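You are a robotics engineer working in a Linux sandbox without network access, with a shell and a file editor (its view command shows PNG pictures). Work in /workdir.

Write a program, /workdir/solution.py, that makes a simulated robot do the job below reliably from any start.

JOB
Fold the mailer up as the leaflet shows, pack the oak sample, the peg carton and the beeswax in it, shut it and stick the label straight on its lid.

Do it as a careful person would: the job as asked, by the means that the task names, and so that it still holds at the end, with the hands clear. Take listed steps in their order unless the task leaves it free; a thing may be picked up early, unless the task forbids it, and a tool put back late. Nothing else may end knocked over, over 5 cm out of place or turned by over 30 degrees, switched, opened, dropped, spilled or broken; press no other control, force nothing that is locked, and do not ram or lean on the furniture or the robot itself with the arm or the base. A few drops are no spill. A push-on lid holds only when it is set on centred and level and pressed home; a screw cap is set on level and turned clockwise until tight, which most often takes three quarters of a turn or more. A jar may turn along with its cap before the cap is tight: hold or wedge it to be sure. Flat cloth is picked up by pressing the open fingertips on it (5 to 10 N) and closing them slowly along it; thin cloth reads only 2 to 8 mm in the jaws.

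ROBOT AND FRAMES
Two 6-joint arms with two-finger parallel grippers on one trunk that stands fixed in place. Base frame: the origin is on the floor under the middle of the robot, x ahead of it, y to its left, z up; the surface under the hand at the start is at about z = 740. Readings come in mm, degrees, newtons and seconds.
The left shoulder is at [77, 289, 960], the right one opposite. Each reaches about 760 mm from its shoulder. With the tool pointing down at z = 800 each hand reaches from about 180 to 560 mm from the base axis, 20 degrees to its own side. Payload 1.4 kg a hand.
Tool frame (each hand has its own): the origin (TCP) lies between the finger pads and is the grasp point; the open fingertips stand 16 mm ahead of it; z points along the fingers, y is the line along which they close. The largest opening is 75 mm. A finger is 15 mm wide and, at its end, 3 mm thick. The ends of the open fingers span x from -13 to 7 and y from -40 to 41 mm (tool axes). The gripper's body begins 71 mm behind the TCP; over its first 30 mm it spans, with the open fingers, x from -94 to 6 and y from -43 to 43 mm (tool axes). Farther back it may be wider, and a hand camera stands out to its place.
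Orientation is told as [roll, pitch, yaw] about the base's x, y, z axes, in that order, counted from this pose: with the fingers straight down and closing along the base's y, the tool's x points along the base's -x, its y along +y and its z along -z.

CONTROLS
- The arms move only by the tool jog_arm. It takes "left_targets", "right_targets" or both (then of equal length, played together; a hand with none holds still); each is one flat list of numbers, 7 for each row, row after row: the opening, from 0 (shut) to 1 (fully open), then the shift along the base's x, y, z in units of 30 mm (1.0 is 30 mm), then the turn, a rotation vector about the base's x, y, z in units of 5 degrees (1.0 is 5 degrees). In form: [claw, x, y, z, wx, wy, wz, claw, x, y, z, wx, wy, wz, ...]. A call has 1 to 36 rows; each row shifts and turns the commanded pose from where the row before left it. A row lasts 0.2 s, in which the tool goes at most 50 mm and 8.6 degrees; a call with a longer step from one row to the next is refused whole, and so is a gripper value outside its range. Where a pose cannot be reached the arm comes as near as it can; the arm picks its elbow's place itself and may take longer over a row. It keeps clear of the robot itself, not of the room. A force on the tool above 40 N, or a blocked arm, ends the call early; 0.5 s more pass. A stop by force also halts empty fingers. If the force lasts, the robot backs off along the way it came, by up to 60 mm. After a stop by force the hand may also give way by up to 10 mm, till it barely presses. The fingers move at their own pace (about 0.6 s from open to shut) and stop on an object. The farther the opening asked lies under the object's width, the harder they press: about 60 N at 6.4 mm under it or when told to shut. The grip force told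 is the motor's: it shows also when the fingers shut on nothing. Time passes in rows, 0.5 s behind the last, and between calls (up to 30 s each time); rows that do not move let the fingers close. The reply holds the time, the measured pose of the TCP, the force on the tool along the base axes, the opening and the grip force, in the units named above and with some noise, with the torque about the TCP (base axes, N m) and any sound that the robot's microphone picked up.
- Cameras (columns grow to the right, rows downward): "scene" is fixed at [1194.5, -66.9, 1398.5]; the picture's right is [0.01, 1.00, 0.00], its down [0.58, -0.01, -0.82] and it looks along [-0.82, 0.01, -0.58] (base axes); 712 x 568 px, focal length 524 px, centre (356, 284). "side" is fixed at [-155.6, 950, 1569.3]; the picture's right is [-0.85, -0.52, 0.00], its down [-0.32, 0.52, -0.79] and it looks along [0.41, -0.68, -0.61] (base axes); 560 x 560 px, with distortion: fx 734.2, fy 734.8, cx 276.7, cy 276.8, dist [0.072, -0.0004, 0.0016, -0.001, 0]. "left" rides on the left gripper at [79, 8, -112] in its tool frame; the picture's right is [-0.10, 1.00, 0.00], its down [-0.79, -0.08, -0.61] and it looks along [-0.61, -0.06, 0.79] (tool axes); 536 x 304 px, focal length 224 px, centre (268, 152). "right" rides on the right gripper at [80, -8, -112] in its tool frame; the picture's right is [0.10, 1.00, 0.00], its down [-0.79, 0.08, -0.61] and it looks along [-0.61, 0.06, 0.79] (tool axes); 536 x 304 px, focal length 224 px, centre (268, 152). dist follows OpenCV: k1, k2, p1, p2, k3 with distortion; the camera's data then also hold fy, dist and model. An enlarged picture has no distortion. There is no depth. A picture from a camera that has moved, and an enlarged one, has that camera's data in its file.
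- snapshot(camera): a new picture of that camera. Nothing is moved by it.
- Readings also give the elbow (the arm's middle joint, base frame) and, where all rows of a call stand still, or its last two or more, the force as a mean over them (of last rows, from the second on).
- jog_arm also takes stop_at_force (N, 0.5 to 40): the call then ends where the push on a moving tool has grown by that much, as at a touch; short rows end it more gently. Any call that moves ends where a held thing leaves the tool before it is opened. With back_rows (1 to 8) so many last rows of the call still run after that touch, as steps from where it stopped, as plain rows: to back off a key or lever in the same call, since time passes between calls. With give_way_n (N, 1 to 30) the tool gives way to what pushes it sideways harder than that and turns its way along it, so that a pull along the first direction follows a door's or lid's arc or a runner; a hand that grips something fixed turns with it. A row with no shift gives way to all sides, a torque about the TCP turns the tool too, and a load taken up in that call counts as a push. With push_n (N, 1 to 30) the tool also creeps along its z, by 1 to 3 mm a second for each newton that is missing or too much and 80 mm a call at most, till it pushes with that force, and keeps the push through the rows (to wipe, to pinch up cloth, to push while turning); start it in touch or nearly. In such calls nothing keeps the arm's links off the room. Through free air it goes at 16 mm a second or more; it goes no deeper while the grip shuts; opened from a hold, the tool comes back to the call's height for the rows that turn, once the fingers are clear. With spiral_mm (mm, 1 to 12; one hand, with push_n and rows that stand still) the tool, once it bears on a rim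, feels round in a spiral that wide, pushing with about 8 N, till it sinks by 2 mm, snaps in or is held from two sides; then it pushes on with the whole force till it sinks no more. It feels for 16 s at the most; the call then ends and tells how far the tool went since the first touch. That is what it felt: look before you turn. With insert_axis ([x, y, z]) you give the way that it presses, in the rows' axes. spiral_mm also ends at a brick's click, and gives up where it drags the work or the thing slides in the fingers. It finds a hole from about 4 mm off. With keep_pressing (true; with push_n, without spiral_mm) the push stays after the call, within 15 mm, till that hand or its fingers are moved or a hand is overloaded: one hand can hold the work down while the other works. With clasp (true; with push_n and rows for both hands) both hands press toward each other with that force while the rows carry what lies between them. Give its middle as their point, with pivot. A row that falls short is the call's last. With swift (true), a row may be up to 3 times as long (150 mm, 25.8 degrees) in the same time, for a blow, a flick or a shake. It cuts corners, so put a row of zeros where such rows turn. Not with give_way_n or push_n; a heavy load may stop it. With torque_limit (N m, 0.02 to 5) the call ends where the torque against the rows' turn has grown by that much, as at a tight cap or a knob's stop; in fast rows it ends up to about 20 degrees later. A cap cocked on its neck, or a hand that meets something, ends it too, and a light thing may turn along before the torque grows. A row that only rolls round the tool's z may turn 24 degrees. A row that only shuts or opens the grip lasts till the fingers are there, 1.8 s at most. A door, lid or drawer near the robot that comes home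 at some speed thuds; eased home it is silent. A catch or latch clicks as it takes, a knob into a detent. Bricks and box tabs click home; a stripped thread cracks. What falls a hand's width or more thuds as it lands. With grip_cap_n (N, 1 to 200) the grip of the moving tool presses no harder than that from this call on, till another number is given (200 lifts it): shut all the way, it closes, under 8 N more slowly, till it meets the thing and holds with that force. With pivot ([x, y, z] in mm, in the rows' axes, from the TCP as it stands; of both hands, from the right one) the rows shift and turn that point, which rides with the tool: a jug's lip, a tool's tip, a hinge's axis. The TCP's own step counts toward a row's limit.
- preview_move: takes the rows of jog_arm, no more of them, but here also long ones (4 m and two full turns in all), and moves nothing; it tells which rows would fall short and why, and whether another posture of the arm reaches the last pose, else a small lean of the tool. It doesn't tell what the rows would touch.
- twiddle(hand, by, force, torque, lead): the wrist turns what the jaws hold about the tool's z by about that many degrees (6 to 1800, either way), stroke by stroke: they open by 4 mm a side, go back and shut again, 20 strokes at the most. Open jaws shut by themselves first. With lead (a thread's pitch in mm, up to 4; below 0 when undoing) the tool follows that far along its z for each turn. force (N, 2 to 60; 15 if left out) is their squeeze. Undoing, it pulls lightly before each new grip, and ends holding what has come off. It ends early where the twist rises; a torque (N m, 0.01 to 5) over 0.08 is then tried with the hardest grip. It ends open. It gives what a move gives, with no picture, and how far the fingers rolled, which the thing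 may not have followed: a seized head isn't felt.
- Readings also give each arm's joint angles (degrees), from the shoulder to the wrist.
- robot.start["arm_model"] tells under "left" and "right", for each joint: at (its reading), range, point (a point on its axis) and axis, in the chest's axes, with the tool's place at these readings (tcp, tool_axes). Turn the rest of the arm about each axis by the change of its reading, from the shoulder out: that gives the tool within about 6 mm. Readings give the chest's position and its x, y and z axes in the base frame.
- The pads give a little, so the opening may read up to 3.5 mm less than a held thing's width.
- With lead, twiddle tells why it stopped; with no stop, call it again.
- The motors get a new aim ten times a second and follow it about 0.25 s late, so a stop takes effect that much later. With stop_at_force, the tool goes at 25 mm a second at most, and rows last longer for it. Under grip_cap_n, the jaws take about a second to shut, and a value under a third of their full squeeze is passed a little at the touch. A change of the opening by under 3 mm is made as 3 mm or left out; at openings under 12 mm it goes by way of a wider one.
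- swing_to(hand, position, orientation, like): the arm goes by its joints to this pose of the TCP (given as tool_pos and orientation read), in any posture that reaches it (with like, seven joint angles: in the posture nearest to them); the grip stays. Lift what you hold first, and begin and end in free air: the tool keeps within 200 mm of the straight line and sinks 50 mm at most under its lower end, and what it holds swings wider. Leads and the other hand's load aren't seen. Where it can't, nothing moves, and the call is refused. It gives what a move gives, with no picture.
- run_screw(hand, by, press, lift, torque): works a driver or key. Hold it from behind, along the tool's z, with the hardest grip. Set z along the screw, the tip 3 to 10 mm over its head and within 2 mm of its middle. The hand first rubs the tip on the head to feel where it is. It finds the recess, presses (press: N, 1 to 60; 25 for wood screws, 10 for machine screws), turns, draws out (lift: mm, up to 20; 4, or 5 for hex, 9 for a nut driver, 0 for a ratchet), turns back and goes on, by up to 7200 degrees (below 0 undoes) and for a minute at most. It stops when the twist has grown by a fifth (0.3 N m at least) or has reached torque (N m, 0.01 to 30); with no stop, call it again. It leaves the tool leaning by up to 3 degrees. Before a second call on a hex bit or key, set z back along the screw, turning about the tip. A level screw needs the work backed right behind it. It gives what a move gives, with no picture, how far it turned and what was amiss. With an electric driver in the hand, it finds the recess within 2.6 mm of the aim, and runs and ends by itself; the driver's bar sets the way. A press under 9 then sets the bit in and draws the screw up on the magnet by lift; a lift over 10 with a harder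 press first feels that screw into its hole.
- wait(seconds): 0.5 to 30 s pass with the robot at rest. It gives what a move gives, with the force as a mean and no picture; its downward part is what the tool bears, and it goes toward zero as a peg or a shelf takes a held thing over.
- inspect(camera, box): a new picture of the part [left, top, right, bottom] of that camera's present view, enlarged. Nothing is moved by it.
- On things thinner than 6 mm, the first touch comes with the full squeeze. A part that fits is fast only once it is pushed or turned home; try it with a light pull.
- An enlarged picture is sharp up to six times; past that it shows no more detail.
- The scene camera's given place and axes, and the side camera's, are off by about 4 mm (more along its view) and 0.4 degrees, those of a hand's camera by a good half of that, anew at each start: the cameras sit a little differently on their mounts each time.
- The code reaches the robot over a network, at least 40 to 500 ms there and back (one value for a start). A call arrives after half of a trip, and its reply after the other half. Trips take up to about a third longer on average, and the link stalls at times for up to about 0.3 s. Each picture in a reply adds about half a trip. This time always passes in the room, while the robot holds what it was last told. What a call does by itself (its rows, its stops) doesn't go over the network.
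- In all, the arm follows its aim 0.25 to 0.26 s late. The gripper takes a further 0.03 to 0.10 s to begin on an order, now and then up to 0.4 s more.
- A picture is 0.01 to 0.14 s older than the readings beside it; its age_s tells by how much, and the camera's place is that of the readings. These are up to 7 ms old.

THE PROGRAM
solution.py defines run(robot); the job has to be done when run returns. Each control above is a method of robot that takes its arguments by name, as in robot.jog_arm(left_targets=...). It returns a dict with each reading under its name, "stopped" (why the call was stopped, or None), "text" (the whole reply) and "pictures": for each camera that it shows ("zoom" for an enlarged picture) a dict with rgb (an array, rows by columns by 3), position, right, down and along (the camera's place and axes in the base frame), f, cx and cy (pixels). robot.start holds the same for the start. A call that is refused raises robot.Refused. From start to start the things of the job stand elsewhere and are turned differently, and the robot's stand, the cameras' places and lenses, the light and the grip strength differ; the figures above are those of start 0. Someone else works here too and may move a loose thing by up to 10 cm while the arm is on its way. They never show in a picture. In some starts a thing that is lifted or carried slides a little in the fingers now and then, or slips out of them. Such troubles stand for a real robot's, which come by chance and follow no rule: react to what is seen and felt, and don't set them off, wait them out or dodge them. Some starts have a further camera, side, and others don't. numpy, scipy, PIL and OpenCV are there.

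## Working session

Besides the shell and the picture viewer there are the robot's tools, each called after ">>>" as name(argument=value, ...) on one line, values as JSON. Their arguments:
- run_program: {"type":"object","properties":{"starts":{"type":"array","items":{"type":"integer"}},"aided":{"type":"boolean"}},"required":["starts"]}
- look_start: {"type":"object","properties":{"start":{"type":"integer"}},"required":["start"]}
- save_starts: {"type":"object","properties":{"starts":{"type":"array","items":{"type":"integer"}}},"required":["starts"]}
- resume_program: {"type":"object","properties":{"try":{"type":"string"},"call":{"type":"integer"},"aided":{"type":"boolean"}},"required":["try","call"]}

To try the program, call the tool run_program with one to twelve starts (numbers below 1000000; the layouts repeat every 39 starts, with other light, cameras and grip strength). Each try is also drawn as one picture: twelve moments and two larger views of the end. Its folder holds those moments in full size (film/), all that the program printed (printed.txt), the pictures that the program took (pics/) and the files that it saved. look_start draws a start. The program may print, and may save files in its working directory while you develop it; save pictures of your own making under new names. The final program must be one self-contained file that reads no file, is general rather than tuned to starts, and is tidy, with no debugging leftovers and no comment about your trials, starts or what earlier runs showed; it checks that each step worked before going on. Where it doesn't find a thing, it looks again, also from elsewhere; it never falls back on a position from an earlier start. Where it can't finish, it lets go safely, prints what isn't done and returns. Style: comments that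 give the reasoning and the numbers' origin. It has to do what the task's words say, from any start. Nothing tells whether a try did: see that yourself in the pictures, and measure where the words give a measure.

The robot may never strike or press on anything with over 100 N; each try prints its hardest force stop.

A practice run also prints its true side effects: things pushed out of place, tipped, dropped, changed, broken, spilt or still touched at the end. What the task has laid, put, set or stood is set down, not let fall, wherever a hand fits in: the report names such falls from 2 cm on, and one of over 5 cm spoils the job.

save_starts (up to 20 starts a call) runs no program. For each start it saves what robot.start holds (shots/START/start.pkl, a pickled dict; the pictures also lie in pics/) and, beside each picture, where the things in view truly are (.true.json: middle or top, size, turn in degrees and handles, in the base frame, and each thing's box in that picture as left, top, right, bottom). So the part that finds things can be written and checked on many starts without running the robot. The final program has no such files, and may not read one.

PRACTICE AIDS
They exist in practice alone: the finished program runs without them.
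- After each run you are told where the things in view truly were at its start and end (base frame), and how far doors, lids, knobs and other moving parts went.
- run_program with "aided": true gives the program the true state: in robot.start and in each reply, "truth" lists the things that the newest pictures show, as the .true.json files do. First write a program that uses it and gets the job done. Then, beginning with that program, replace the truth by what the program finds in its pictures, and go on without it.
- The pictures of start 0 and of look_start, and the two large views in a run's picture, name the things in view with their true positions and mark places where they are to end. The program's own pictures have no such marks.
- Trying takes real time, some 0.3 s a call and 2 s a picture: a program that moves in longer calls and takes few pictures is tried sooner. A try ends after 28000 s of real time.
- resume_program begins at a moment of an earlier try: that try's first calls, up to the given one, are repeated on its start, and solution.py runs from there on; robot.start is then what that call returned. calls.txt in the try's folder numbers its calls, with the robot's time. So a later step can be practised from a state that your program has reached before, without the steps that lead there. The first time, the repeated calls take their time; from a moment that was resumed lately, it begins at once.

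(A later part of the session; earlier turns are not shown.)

```bash
cd /workdir && ls && wc -l src/*.py solution.py && cat mk.sh S.sh L.sh P.sh && cat src/a_geo.py
```

```text
L.sh
P.sh
S.sh
__pycache__
bak
body.py
bx.sh
caps.py
capsfit.py
ckpt
dv.py
ed.py
fake.py
lg.sh
lib0.py
mk.sh
mont.py
old
ov.py
pics
plan.py
runs
shots
sl.sh
solution.py
src
start0
t1.py
t10.py
t11.py
t12.py
t13.py
t14.py
t15.py
t16.py
t17.py
t18.py
t19.py
t2.py
t20.py
t21.py
t22.py
t23.py
t24.py
t25.py
t26.py
t27.py
t28.py
t29.py
t3.py
t30.py
t31.py
t32.py
t33.py
t34.py
t35.py
t36.py
t37.py
t38.py
t40.py
t41.py
t42.py
t43.py
t44.py
t5.py
t6.py
t7.py
t8.py
t9.py
tmp
tools.py
z_old.py
z_prev.py
   214 src/a_geo.py
   211 src/b_see.py
   151 src/c_world.py
   232 src/d_move.py
   156 src/e_work.py
   157 src/f_find.py
   241 src/g_room.py
   134 src/h_carry.py
    83 src/i_push.py
   283 src/j_fold.py
   156 src/k_shut.py
   147 src/l_label.py
    95 src/m_plan.py
   145 src/n_job.py
    98 src/y_dev.py
     2 src/z_exp.py
  2505 solution.py
  5010 total
#!/bin/bash
# usage: mk.sh [experiment file] -> solution.py
cd /workdir; cat src/[a-y]_*.py ${1:-src/z_exp.py} > solution.py; python3 -m py_compile solution.py
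#!/bin/bash
# S.sh RUN: troubles and the end of each start
for d in /workdir/runs/$1_*; do echo -n "== $(basename $d | sed 's/.*start//'): "; grep "^==" $d/log.txt | tail -1 | sed 's/== //' | tr '\n' ' '; grep "^END" $d/log.txt
awk '{n=($1=="look"||$1=="seen")?$2:$1; if (n ~ /^[0-9]+$/) c=n+0; if ($0 ~ /TROUBLE|NOT DONE|FAILED|Error/ || ($0 ~ /^ +[0-9]+ \[/ && $0 !~ /heard: click/)) print "   ", c, $0}' $d/log.txt | sed -E 's/ +/ /g' | cut -c1-${2:-150} | head -${3:-7}; done
#!/bin/bash
# L.sh RUN START FROM TO [width]: log lines between two calls
awk -v a=$3 -v b=$4 '{n=($1=="look"||$1=="seen")?$2:$1; if (n ~ /^[0-9]+$/) c=n+0; if (c>=a && c<=b) print}' /workdir/runs/$1_start$2/log.txt | sed -E 's/ +/ /g; s/\[ /[/g; s/\.0([],])/\1/g; s/ (lfe|rfe|lbe|rbe)=(9[0-5]|8[89])//g' | cut -c1-${5:-210}
#!/bin/bash
# P.sh RUN START CALL... : montage of the pictures taken at those calls -> tmp/m.png
python3 - "$@" <<'F'
import sys,glob,re
from mont import mont
d=f'/workdir/runs/{sys.argv[1]}_start{sys.argv[2]}'
L=[l.split() for l in open(d+'/calls.txt') if l[0].isdigit()]
shots=[int(l[0]) for l in L if l[3] in('snapshot','inspect')]
fs=[f for f in sorted(glob.glob(d+'/pics/*.png'),key=lambda f:int(f.split('/')[-1].split('_')[0])) if not f.split('/')[-1].startswith('000')]
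assert len(fs)==len(shots),(len(fs),len(shots))
sel=[fs[shots.index(int(n))] for n in sys.argv[3:]]
mont(sel,'/workdir/tmp/m.png',2 if len(sel)<5 else 3,536 if len(sel)<5 else 450)
F
import re
from collections import namedtuple
from functools import partial

import cv2
import numpy as np
from scipy.optimize import minimize
from scipy.spatial.distance import cdist
from scipy.spatial.transform import Rotation

X, Y, Z = np.eye(3)
TABLE = 740.0
CARD = 3.0
HANDS = ("left", "right")


# ---------------------------------------------------------------- poses (4 x 4, mm and degrees)

def unit(v):
    return np.asarray(v, float) / np.linalg.norm(v)


def pose(R, p):
    T = np.eye(4)
    T[:3, :3], T[:3, 3] = R, p
    return T


def shift(x=0.0, y=0.0, z=0.0):
    return pose(np.eye(3), (x, y, z))


def spin(axis, degrees, about=(0, 0, 0)):
    """A turn about the line through `about` along the unit vector `axis`."""
    x, y, z = axis
    K = np.array([[0, -z, y], [z, 0, -x], [-y, x, 0]])
    R = np.eye(3) + np.sin(np.radians(degrees)) * K + (1 - np.cos(np.radians(degrees))) * K @ K
    return pose(R, about - R @ about)


def nudge(six, about):
    """A turn by the rotation vector six[3:] about a point, then a shift by six[:3]."""
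    angle = np.linalg.norm(six[3:])
    return shift(*six[:3]) @ spin(six[3:] / max(angle, 1e-12), angle, about)


def between(A, B):
    """The shift and the rotation vector that take pose A to pose B."""
    return np.r_[B[:3, 3] - A[:3, 3], Rotation.from_matrix(B[:3, :3] @ A[:3, :3].T).as_rotvec(degrees=True)]


def inverse(T):
    return pose(T[:3, :3].T, -T[:3, :3].T @ T[:3, 3])


def apply(T, points):
    return np.asarray(points, float) @ T[:3, :3].T + T[:3, 3]


def cos(degrees):
    return np.cos(np.radians(degrees))


def sin(degrees):
    return np.sin(np.radians(degrees))


# ---------------------------------------------------------------- the blank

def mirrored(half):
    return half + [(-u, v) for u, v in reversed(half)]


def blank_panels():
    """name -> (parent, point on the crease, crease axis, outline), as the blank lies flat."""
    notch = [(11 * cos(a), -127.5 + 11 * sin(a)) for a in (70, 35, 0)]
    corner = [(55 + 22 * cos(a), 283 + 22 * sin(a)) for a in (0, 22, 45, 68, 90)]
    panels = {
        "floor": (None, (0, 0), X, mirrored([(93.2, -59), (93.2, 59)])),
        "front": ("floor", (0, -59), -X, mirrored(notch + [(90.3, -127.5), (90.3, -59)])),
        "back": ("floor", (0, 59), X, mirrored([(90.3, 59), (90.3, 128)])),
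        "lid": ("back", (0, 128), X, mirrored([(82.4, 128), (82.4, 243)])),
        "tuck": ("lid", (0, 243), X, mirrored([(77, 243)] + corner)),
    }
    ear = [(90, 62), (141, 62), (144, 65), (144, 110.5), (119, 124), (90, 125.3)]
    one_side = {
        "front ear": ("front", 90, [(u, -v) for u, v in ear]),
        "back ear": ("back", 90, ear),
        "outer": ("floor", 93.2, [(93.2, -60.2), (162.3, -60.2), (162.3, 60.2), (93.2, 60.2)]),
        "top": ("outer", 162.3, [(162.3, -56.3), (169.2, -56), (169.2, 56), (162.3, 56.3)]),
        "inner": ("top", 169.2, [(169.2, -56), (235.3, -52.8), (235.3, 52.8), (169.2, 56)]),
        "wing": ("lid", 81.7, [(81.7, 130.5), (91, 131.4), (99.3, 134.6), (111.2, 142.7), (124, 155.2),
                               (136.6, 171.6), (141, 179.4), (141, 214.5), (81.7, 236)]),
    }
    for side, s in (("right", 1), ("left", -1)):
        for name, (parent, crease, outline) in one_side.items():
            parent = f"{side} {parent}" if parent in one_side else parent
            panels[f"{side} {name}"] = (parent, (s * crease, 0), -s * Y, [(s * u, v) for u, v in outline])
    return {name: (parent, np.array([*at, CARD / 2]), axis, np.array([(u, v, CARD / 2) for u, v in outline]))
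            for name, (parent, at, axis, outline) in panels.items()}


PANELS = blank_panels()
CREASES = list(PANELS)[1:]


def panel_frames(floor, angles):
    """name -> the pose that carries the flat blank's coordinates to where that panel is."""
    frames = {"floor": floor}
    for name in CREASES:
        parent, at, axis, _ = PANELS[name]
        frames[name] = frames[parent] @ spin(axis, angles.get(name, 0.0), at)
    return frames


def lineage(name):
    """The creases between the floor and a panel."""
    return [] if name == "floor" else lineage(PANELS[name][0]) + [name]


def panel_map():
    """Which panel (counted from 1) each square millimetre of the flat blank belongs to."""
    owner = np.zeros((640, 640), np.uint8)
    for k, (_, _, _, outline) in enumerate(PANELS.values()):
        cv2.fillPoly(owner, [np.round((outline[:, :2] + 320) * 8).astype(np.int32)], k + 1, shift=3)
    return owner


OWNER = panel_map()


def owner_at(points):
    ij = np.clip(np.nan_to_num(points[..., :2]) + 320.5, 0, 639).astype(int)
    return OWNER[ij[..., 1], ij[..., 0]]


def edge_samples():
    """A point every 4 mm round each panel: its panel, place and outward normal, and whether the edge is cut."""
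    panel, points, normals = [], [], []
    for k, (_, _, _, outline) in enumerate(PANELS.values()):
        following = np.roll(outline, -1, 0)
        sense = np.sign(np.cross(outline, following)[:, 2].sum())
        for a, b in zip(outline, following):
            n = max(1, int(np.linalg.norm(b - a) / 4))
            panel += [k] * n
            points += [a + (b - a) * (i + 0.5) / n for i in range(n)]
            normals += [sense * np.cross(unit(b - a), Z)] * n
    panel, points, normals = np.array(panel), np.array(points), np.array(normals)
    cut = np.ones(len(panel), bool)
    for k, (parent, at, axis, _) in enumerate(PANELS.values()):
        if parent:
            on_crease = np.linalg.norm(np.cross(points - at, axis), axis=1) < 1
            beside = owner_at(points + 2 * normals) == k + 1
            cut &= ~(on_crease & ((panel == k) | beside))
    return panel, points, normals, cut


EDGE_PANEL, EDGE_POINT, EDGE_NORMAL, EDGE_CUT = edge_samples()


def card_points(frames):
    T = np.array(list(frames.values()))[EDGE_PANEL]
    return np.einsum("nij,nj->ni", T[:, :3, :3], EDGE_POINT) + T[:, :3, 3]


# ---------------------------------------------------------------- kinematics

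REAL_JOINTS = [0, 1, 3, 4, 5, 6]


class Chain:
    """Kinematics of one arm, from the table in robot.start."""

    def __init__(self, start, hand):
        model = start["arm_model"][hand]
        chest = pose(np.array(start["chest axes"], float).T, start["chest position"])
        self.at = np.array(model["at"])[REAL_JOINTS]
        # The model is a degree or two off, and the elbow is unsteady near 14 degrees, where the arm is straight.
        self.limits = np.array(model["range"], float)[REAL_JOINTS] + (2.5, -2.5)
        self.limits[2, 0] = 22
        self.points = apply(chest, np.array(model["point"])[REAL_JOINTS])
        self.axes = np.array([unit(chest[:3, :3] @ a) for a in np.array(model["axis"])[REAL_JOINTS]])
        self.tool = chest @ pose(Rotation.from_matrix(np.array(model["tool_axes"]).T).as_matrix(), model["tcp"])

    def forward(self, q):
        """The tool's pose, and each joint's point and axis."""
        T, points, axes = np.eye(4), np.zeros((6, 3)), np.zeros((6, 3))
        for k in range(6):
            points[k], axes[k] = T[:3, :3] @ self.points[k] + T[:3, 3], T[:3, :3] @ self.axes[k]
            T = T @ spin(self.axes[k], q[k] - self.at[k], self.points[k])
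        return T @ self.tool, points, axes

    def jacobian(self, q):
        """mm and degrees at the TCP for each degree of each joint."""
        tool, points, axes = self.forward(q)
        return np.vstack([np.radians(np.cross(axes, tool[:3, 3] - points)).T, axes.T])

    def solve(self, tool, q):
        """The joint angles for a pose, sought from q on. Where a joint's range ends, the place is kept before the turn."""
        def newton(turn, free):
            weight = np.repeat([1, turn], 3)
            A = J * weight[:, None] * free
            return np.linalg.solve(A.T @ A + 0.05 * np.eye(6), A.T @ (miss * weight))

        for _ in range(40):
            miss, J = between(self.forward(q)[0], tool), self.jacobian(q)
            step = newton(4, True)
            free = np.where(step < 0, q > self.limits[:, 0], q < self.limits[:, 1])
            if not free.all():
                step = newton(1, free)
            q = np.clip(q + step / max(1, np.abs(step).max() / 20), *self.limits.T)
            if np.abs(step).max() < 0.1:
                break
        return q
```

```bash
cd /workdir && cat src/d_move.py src/e_work.py
```

```text
# ---------------------------------------------------------------- moving

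OPEN = 75.0
ROW = 0.2
# Degrees that each joint gives for a newton metre.
GIVE = np.array([0.72, 0.72, 0.72, 5.7, 5.7, 5.7])


class Hindered(Exception):
    """A step did not go as it should."""


class Aim:
    """Where a hand is to be: its true pose, its opening, and the force that it is to put on the tool point `at`."""

    def __init__(self, tool, width, force=(0, 0, 0), at=(0, 0, 16)):
        self.tool, self.width, self.force, self.at = tool, width, np.array(force, float), np.array(at, float)

    def moved(self, T):
        return Aim(T @ self.tool, self.width, T[:3, :3] @ self.force, self.at)

    def but(self, width=None, force=None):
        return Aim(self.tool, self.width if width is None else width, self.force if force is None else force, self.at)

    def drawn_back(self, by):
        return self.moved(shift(*-by * self.tool[:3, 2]))

    def mirrored(self):
        flip = np.diag([-1.0, 1, 1, 1]) @ self.tool @ np.diag([1.0, -1, 1, 1])
        return Aim(flip, self.width, self.force * (-1, 1, 1), self.at * (1, -1, 1))

    def toward(self, other, share):
        tool = nudge(between(self.tool, other.tool) * share, self.tool[:3, 3]) @ self.tool
        return Aim(tool, other.width, self.force + (other.force - self.force) * share, other.at)


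def aim(point, camera, lean=(0, 0), width=0.0, force=(0, 0, 0), at=(0, 0, 16)):
    """The hand with its point `at` on `point`, fingers down, the camera's side toward the bearing `camera`,
    and its top leant toward +u and then toward +v by `lean`."""
    turn = spin(-X, lean[1]) @ spin(Y, lean[0]) @ spin(Z, camera) @ spin(X, 180)
    return Aim(shift(*point) @ turn @ shift(*-np.array(at, float)), width, force, at)


def fingertip(width, finger=0):
    """The corners of a fingertip (+1 or -1 along the tool's y), or of both (0)."""
    sides = [s * (width / 2 + y) for s in ([finger] if finger else [1, -1]) for y in (0, 4.5)]
    return np.array([(x, y, 16.3) for x in (-8.5, 7) for y in sides])


def touch(point, way, camera, lean=(0, 0), width=0.0, force=(0, 0, 0), finger=0):
    """As `aim`, with the fingertip that leads along `way` just touching the plane across it at `point`."""
    corners = fingertip(width, finger)
    middle = corners.mean(0)
    turn = aim(point, camera, lean).tool[:3, :3]
    ahead = ((corners - middle) @ turn.T @ way).max()
    return aim(np.array(point) - ahead * np.array(way), camera, lean, width, force, middle)


def finger_skin(width, finger):
    """Points on the edges of a finger's last 44 mm (or of both fingers'), from its outline in the pictures."""
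    z = np.arange(16.3, -28, -1.5)
    slope, back = np.interp(-z, (-16.3, 0, 20, 33), (-8.5, -19.5, -32, -48)), np.interp(-z, (-16.3, 0, 12, 28), (4.5, 5.5, 8, 14))
    return np.concatenate([np.c_[x + 0 * z, s * (width / 2 + y) + 0 * z, z] for s in ([finger] if finger else [1, -1])
                           for x, y in ((7, 0), (7, back), (-8.5, back), (slope, 0), (slope, 4.5))])


def against(panel, frame, spot, camera, lean, width=0.0, finger=0, force=(0, 0, 0)):
    """The hand with its fingertip behind `spot` of a panel, so near that the finger touches the outer face.
    `force` is told in the flat blank's axes."""
    tip = fingertip(width, finger).mean(0)
    hand = aim(apply(frame, (*spot, 0)), camera, lean, width, frame[:3, :3] @ force, tip)
    skin = apply(inverse(frame) @ hand.tool, finger_skin(width, finger))
    over = skin[owner_at(skin) == list(PANELS).index(panel) + 1, 2].max()
    return hand.moved(shift(*-over * frame[:3, 2]))


def hooked(frame, edge, inward, camera, lean, tip, overlap=0.0, along=0.0, across=0.0, width=0.0):
    """The hand with its point `tip` reaching `overlap` past a panel's edge, behind its outer face. It pushes
    `along` the panel (`inward` from the edge) and `across` it."""
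    inward, normal = frame[:3, :3] @ inward, frame[:3, 2]
    hand = aim(apply(frame, (*edge, 0)), camera, lean, width, along * inward + across * normal, tip)
    fingers = hand.tool[:3, 2]
    return hand.moved(shift(*overlap * (fingers if fingers @ normal < 0 else inward)))


class Arm:
    """Turns aims into rows. The joints stick till the command leads them by a certain angle, which is learnt."""

    def __init__(self, world, hand, start):
        self.world, self.hand, self.chain = world, hand, world.chains[hand]
        self.lead = np.outer([-1, 1], [0.3, 1.0, 0.8, 0.6, 0.6, 0.4])
        self.way, self.adrift = np.zeros(6), False
        self.read(start)
        self.command, self.aim, self.aim_q = self.told, Aim(self.tool(), OPEN), self.q

    def read(self, reply):
        turn = Rotation.from_euler("xyz", reply[self.hand + "_orientation"], degrees=True).as_matrix()
        self.told = pose(turn @ np.diag([-1.0, 1, -1]), reply[self.hand + "_tool_pos"])
        self.q = self.chain.solve(self.told, np.array(reply[self.hand + "_joint angles"])[REAL_JOINTS])
        self.width = reply[self.hand + "_width"]
        self.force = np.array(reply[self.hand + "_contact_force"])

    def tool(self):
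        return self.world.correction(self.hand, self.q, self.way) @ self.told

    def torques(self, q, goal):
        wrench = np.r_[goal.force, np.cross(goal.tool[:3, :3] @ goal.at, goal.force) * np.radians(1)]
        return wrench @ self.chain.jacobian(q) / np.radians(1) / 1000

    def row(self, goal):
        q = self.aim_q
        for _ in range(2):
            q = self.chain.solve(inverse(self.world.correction(self.hand, q, self.way)) @ goal.tool, q)
        load = GIVE * self.torques(q, goal)
        change = q - self.aim_q + 0.3 * (load - GIVE * self.torques(self.aim_q, self.aim))
        self.way = np.clip(self.way + change / 0.1, -1, 1)
        lead = self.lead.mean(0) + (self.lead[1] - self.lead[0]) / 2 * self.way + load
        command = self.chain.forward(np.clip(q + lead, *self.chain.limits.T))[0]
        step = between(self.command, command)
        self.command, self.aim, self.aim_q = command, goal, q
        n = int(max(np.linalg.norm(step[:3]) / 48, np.linalg.norm(step[3:]) / 8.3)) + 1
        return [[goal.width / OPEN, *(step[:3] / n / 30), *(step[3:] / n / 5)]] * n

    def learn(self):
        lead = self.chain.solve(self.command, self.q) - self.q
        for side, moved in enumerate((self.way < -0.99, self.way > 0.99)):
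            self.lead[side, moved] += 0.7 * np.clip(lead - self.lead[side], -0.8, 0.8)[moved]

    def restart(self):
        """Lets the next move set out from where the hand is, not from where it was to be."""
        self.aim, self.aim_q = Aim(self.tool(), self.aim.width), self.q


class Rig:
    """The robot, as told in the world's true frame."""

    def __init__(self, robot):
        self.robot = robot
        self.world = World(robot.start)
        self.arms = {hand: Arm(self.world, hand, robot.start) for hand in HANDS}
        self.carrying, self.clicks = None, 0
        self.fixed = [name for name in robot.start["pictures"] if name not in HANDS]
        for hand in HANDS:
            self.world.mounts[hand] = find_mount(View(robot.start["pictures"][hand]), hand)[0]

    def call(self, tool, **arguments):
        return getattr(self.robot, tool)(**arguments)

    def play(self, paths, speed, rest=0, **options):
        """Takes each hand through its aims (the hands' n-th aims together) at `speed` mm a second."""
        marks, last = [], {hand: self.arms[hand].aim for hand in paths}
        for k in range(max(map(len, paths.values()))):
            ends, count = {hand: path[min(k, len(path) - 1)] for hand, path in paths.items()}, 1
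            for hand, end in ends.items():
                change = between(last[hand].tool, end.tool)
                length = max(np.linalg.norm(change[:3]), np.linalg.norm(change[3:]) * 3,
                             np.linalg.norm(end.force - last[hand].force) * 2)
                count = max(count, length / (speed * ROW), np.linalg.norm(change[3:]) / 7.5)
            count = int(np.ceil(count - 0.05))
            marks += [{hand: last[hand].toward(end, (i + 1) / count) for hand, end in ends.items()} for i in range(count)]
            last = ends
        marks += [last] * rest
        while marks:
            rows, ends = {hand: [] for hand in marks[0]}, [0]
            before = {arm: dict(vars(arm)) for arm in self.arms.values()}
            while len(ends) <= len(marks) and ends[-1] < 30:
                for hand, mark in marks[len(ends) - 1].items():
                    rows[hand] += self.arms[hand].row(mark)
                ends.append(max(map(len, rows.values())))
                for made in rows.values():
                    made += [[made[-1][0]] + [0] * 6] * (ends[-1] - len(made))
            try:
                reply = self.call("jog_arm", **options, **{
                    hand + "_targets": [float(x) for row in made for x in row] for hand, made in rows.items()})
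            except self.robot.Refused as refusal:
                for arm, state in before.items():
                    vars(arm).update(state)
                raise Hindered(str(refusal)) from None
            self.clicks += reply.get("heard", "").count("click")
            for arm in self.arms.values():
                arm.read(reply)
            done, stop = len(ends) - 1, reply["stopped"] or "out of reach" in reply["text"] and "a pose was out of reach"
            if stop:
                holding = {hand: arm.aim for hand, arm in self.arms.items() if hand not in rows and arm.aim.force.any()}
                for hand in HANDS if reply["stopped"] else rows:
                    self.arms[hand].command, self.arms[hand].adrift = self.arms[hand].told, True
                    self.arms[hand].restart()
                # Card that slips from the jaws, where it was only being bent, is no reason to give up.
                if self.carrying or "left the tool" not in stop:
                    raise Hindered(stop)
                done = min(np.searchsorted(ends, int(re.search(r"row (\d+)", stop)[1])), len(marks) - 1)
                marks = [{**mark, **holding} for mark in marks]
            marks = marks[done:]
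        return reply

    def go(self, speed=170, within=None, **paths):
        """Through free air; with `within`, it corrects till the fingertips are so many mm from the last aims."""
        for _ in range(4):
            for hand in paths:
                self.arms[hand].restart()
            self.play(paths, speed, rest=1 if within else 0)
            for hand in paths:
                self.arms[hand].learn()
            paths = {hand: path[-1:] for hand, path in paths.items() if within and np.linalg.norm(
                apply(self.arms[hand].tool(), path[-1].at) - apply(path[-1].tool, path[-1].at)) > within}
            if not paths:
                break

    def anchor(self, hand):
        """A stop leaves the commanded pose unknown; in free air, a swing to where the hand is sets it anew."""
        arm = self.arms[hand]
        turn = Rotation.from_matrix(arm.told[:3, :3] @ np.diag([-1.0, 1, -1])).as_euler("xyz", degrees=True)
        arm.command, arm.adrift = arm.told, False
        arm.read(self.call("swing_to", hand=hand, position=arm.told[:3, 3].tolist(), orientation=turn.tolist()))

    def push(self, speed=50, rest=0, **options):
        """In touch with something: the lag tells nothing about the joints' friction then."""
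        return self.play({hand: options.pop(hand) for hand in HANDS if hand in options}, speed, rest, **options)

    def view(self, name, picture=None):
        view = View(picture or self.call("snapshot", camera=name)["pictures"][name])
        view.name = name
        if name in HANDS:
            view.q, view.way = self.arms[name].q, self.arms[name].way
        self.world.place(view)
        view.hidden = np.maximum(*(hand_mask(view, arm.tool(), arm.width) for arm in self.arms.values()))
        return view

    def look(self, *names, **options):
        return self.world.fit([self.view(name) for name in names], **options)


# ---------------------------------------------------------------- folding

def hinge(crease, angle):
    _, at, axis, _ = PANELS[crease]
    return spin(axis, angle, at)


def steps(first, last, size=14):
    return np.linspace(first, last, int(abs(last - first) / size) + 2)


def blend(x, knots, *rows):
    """Each row's value at x, of values told at the knots."""
    return [np.interp(x, knots, row) for row in rows]


def raised_to(hand, z):
    return hand.moved(shift(z=max(z - apply(hand.tool, hand.at)[2], 0)))


OTHER = {"left": "right", "right": "left"}
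NOTHING = np.zeros(3)
# A right fit finds 35 to 80 % of the edges (the arms hide the rest), a wrong one under 15 %.
FITS = 0.27
PARKED = aim((200, -10, 100), 0, (20, 0), OPEN)


class Worker(Rig):
    """Moves about the mailer. All are told in its frame, as for the right hand; the left mirrors them."""

    def require(self, holds, complaint):
        if not holds:
            raise Hindered(complaint)

    def placed(self, hand, aims):
        return [(a.mirrored() if hand == "left" else a).moved(self.world.floor()) for a in aims]

    def own(self, hand):
        """The hand's last aim, as the moves tell it."""
        last = self.arms[hand].aim.moved(inverse(self.world.floor()))
        return last.mirrored() if hand == "left" else last

    def angle(self, crease):
        return self.world.angles()[crease]

    def panel(self, hand, name, changed=()):
        """A panel's frame as the hand's moves tell it, with some creases at other angles than now."""
        angles = {crease.replace(hand, "right") if hand in crease else crease.replace("right", "left"): angle
                  for crease, angle in self.world.angles().items()}
        return panel_frames(np.eye(4), {**angles, **dict(changed)})[name]

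    def move(self, hand, *aims, **options):
        self.go(**options, **{hand: self.placed(hand, aims)})

    def press(self, hand, *aims, speed=50, rest=0, **options):
        return self.play({hand: self.placed(hand, aims)}, speed, rest, **options)

    def insist(self, hand, path, lacking=NOTHING, speed=45):
        """Follows a path under a load that is only roughly known. What the hand lacks at the end is added to the
        command, up to 15 mm, and returned."""
        arm = self.arms[hand]
        for _ in range(3):
            self.play({hand: [one.moved(shift(*lacking)) for one in path]}, speed, 1)
            path = path[-1:]
            miss = apply(path[0].tool, path[0].at) - apply(arm.tool(), path[0].at)
            if np.linalg.norm(miss) < 3:
                break
            lacking = np.clip(lacking + 0.8 * miss, -15, 15)
        return lacking

    def route(self, hand, goal, height):
        """A way through the air with the fingertips at least so high. It follows the joints, which keeps them in range."""
        arm = self.arms[hand]
        ends = [raised_to(end, TABLE + height) for end in (arm.aim.but(force=NOTHING), goal)]
        first, last = postures(hand, np.array([end.tool for end in ends]))[0]
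        path = ends[:1]
        for share in np.linspace(0, 1, int(np.abs(last - first).max() / 25) + 2)[1:-1]:
            path.append(Aim(arm.chain.forward(first + (last - first) * share)[0], goal.width))
            path[-1].tool[2, 3] = ends[0].toward(ends[1], share).tool[2, 3]
        return path + [ends[1], goal]

    def travel(self, hand, goal, height, **options):
        self.go(**{hand: self.route(hand, goal, height)}, **options)

    def park(self, *hands):
        paths = {}
        for hand in hands:
            now, (goal,) = self.arms[hand].aim.but(force=NOTHING), self.placed(hand, [PARKED])
            change = between(now.tool, goal.tool)
            if np.linalg.norm(change[3:]) > 110:
                paths[hand] = self.route(hand, goal, 105)
            elif np.abs(change).max() > 4 or now.width < OPEN:
                paths[hand] = [raised_to(now, TABLE + 105), goal]
        if paths:
            self.go(**paths)
        for hand in hands:
            if self.arms[hand].adrift:
                self.anchor(hand)

    def survey(self, ranges=(), slid=3, cameras=HANDS):
        """Looks how the mailer lies. `ranges` tell between which angles the creases that were worked on may be,
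        or, for several creases together, list their angles."""
        self.reckon([self.view(name) for name in cameras], dict(ranges), slid)

    def reckon(self, views, ranges, slid):
        world, tries = self.world, []
        before = world.x.copy(), world.P.copy()
        creases = [([world.index(key)], steps(*span, 2.5)[:, None]) if isinstance(key, str) else
                   ([world.index(crease) for crease in key], span) for key, span in ranges.items()]
        for reach in sorted({slid, max(slid, 25), 60, 120}):
            world.x, world.P = before[0].copy(), before[1].copy()
            for view in views:
                world.place(view)
            world.search(views, [([index], world.x[index] + np.linspace(-span, span, 15 if reach < 40 else 29)[:, None])
                                 for index, span in zip(world.at["mailer"], (reach, reach, min(reach / 2, 40))) if reach > 5] + creases)
            for index, _ in creases:
                world.reset(index, world.x[index], 4)
            world.loosen(min(reach, 20), min(reach, 20) / 3)
            good, sought = world.fit(views)
            tries.append((good / max(sought, 60), world.x, world.P))
            if tries[-1][0] > FITS:
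                break
        share, x, P = max(tries, key=lambda tried: tried[0])
        world.x, world.P = (x, P) if share > FITS / 2 else before
        self.require(share > FITS / 2, "the mailer does not look as it should")
        self.require(abs(flat((x - before[0])[world.at["mailer"]])) < slid + 30, "the mailer has been moved")

    def holds(self, hand):
        return self.arms[hand].aim.force.any()

    def hold(self, hand, spot, camera, lean, width=0, force=22):
        """Presses the mailer on the table with the fingertips."""
        down = touch((*spot, CARD), -Z, camera, lean, width)
        self.move(hand, down.moved(shift(z=105)), down.moved(shift(z=6)))
        self.press(hand, down, down.but(force=-force * Z), speed=70)

    def let_go(self, hand):
        self.press(hand, self.own(hand).but(force=NOTHING), speed=100)
        self.park(hand)

    def pinch(self, hand, around, grip, thickness=CARD):
        around = around.but(34, NOTHING)
        self.move(hand, around.moved(shift(0, -20, 70)), around, within=2)
        self.press(hand, around.but(0), rest=9, grip_cap_n=grip); self.show("pinched", hand)
        self.require(0.8 < self.arms[hand].width < thickness + 3, "the card is not in the jaws")

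    def unpinch(self, hand):
        loose = self.own(hand).but(force=NOTHING)
        self.press(hand, loose, speed=100)
        self.press(hand, loose.but(30), rest=2, grip_cap_n=200)
        tip = apply(loose.tool, (0, 0, 16))
        away = max(np.degrees(np.arcsin(-loose.tool[1, 2])), 0)
        self.move(hand, loose.but(30).moved(shift(0, -30, 40) @ spin(X, away, tip)))
        self.park(hand)
```

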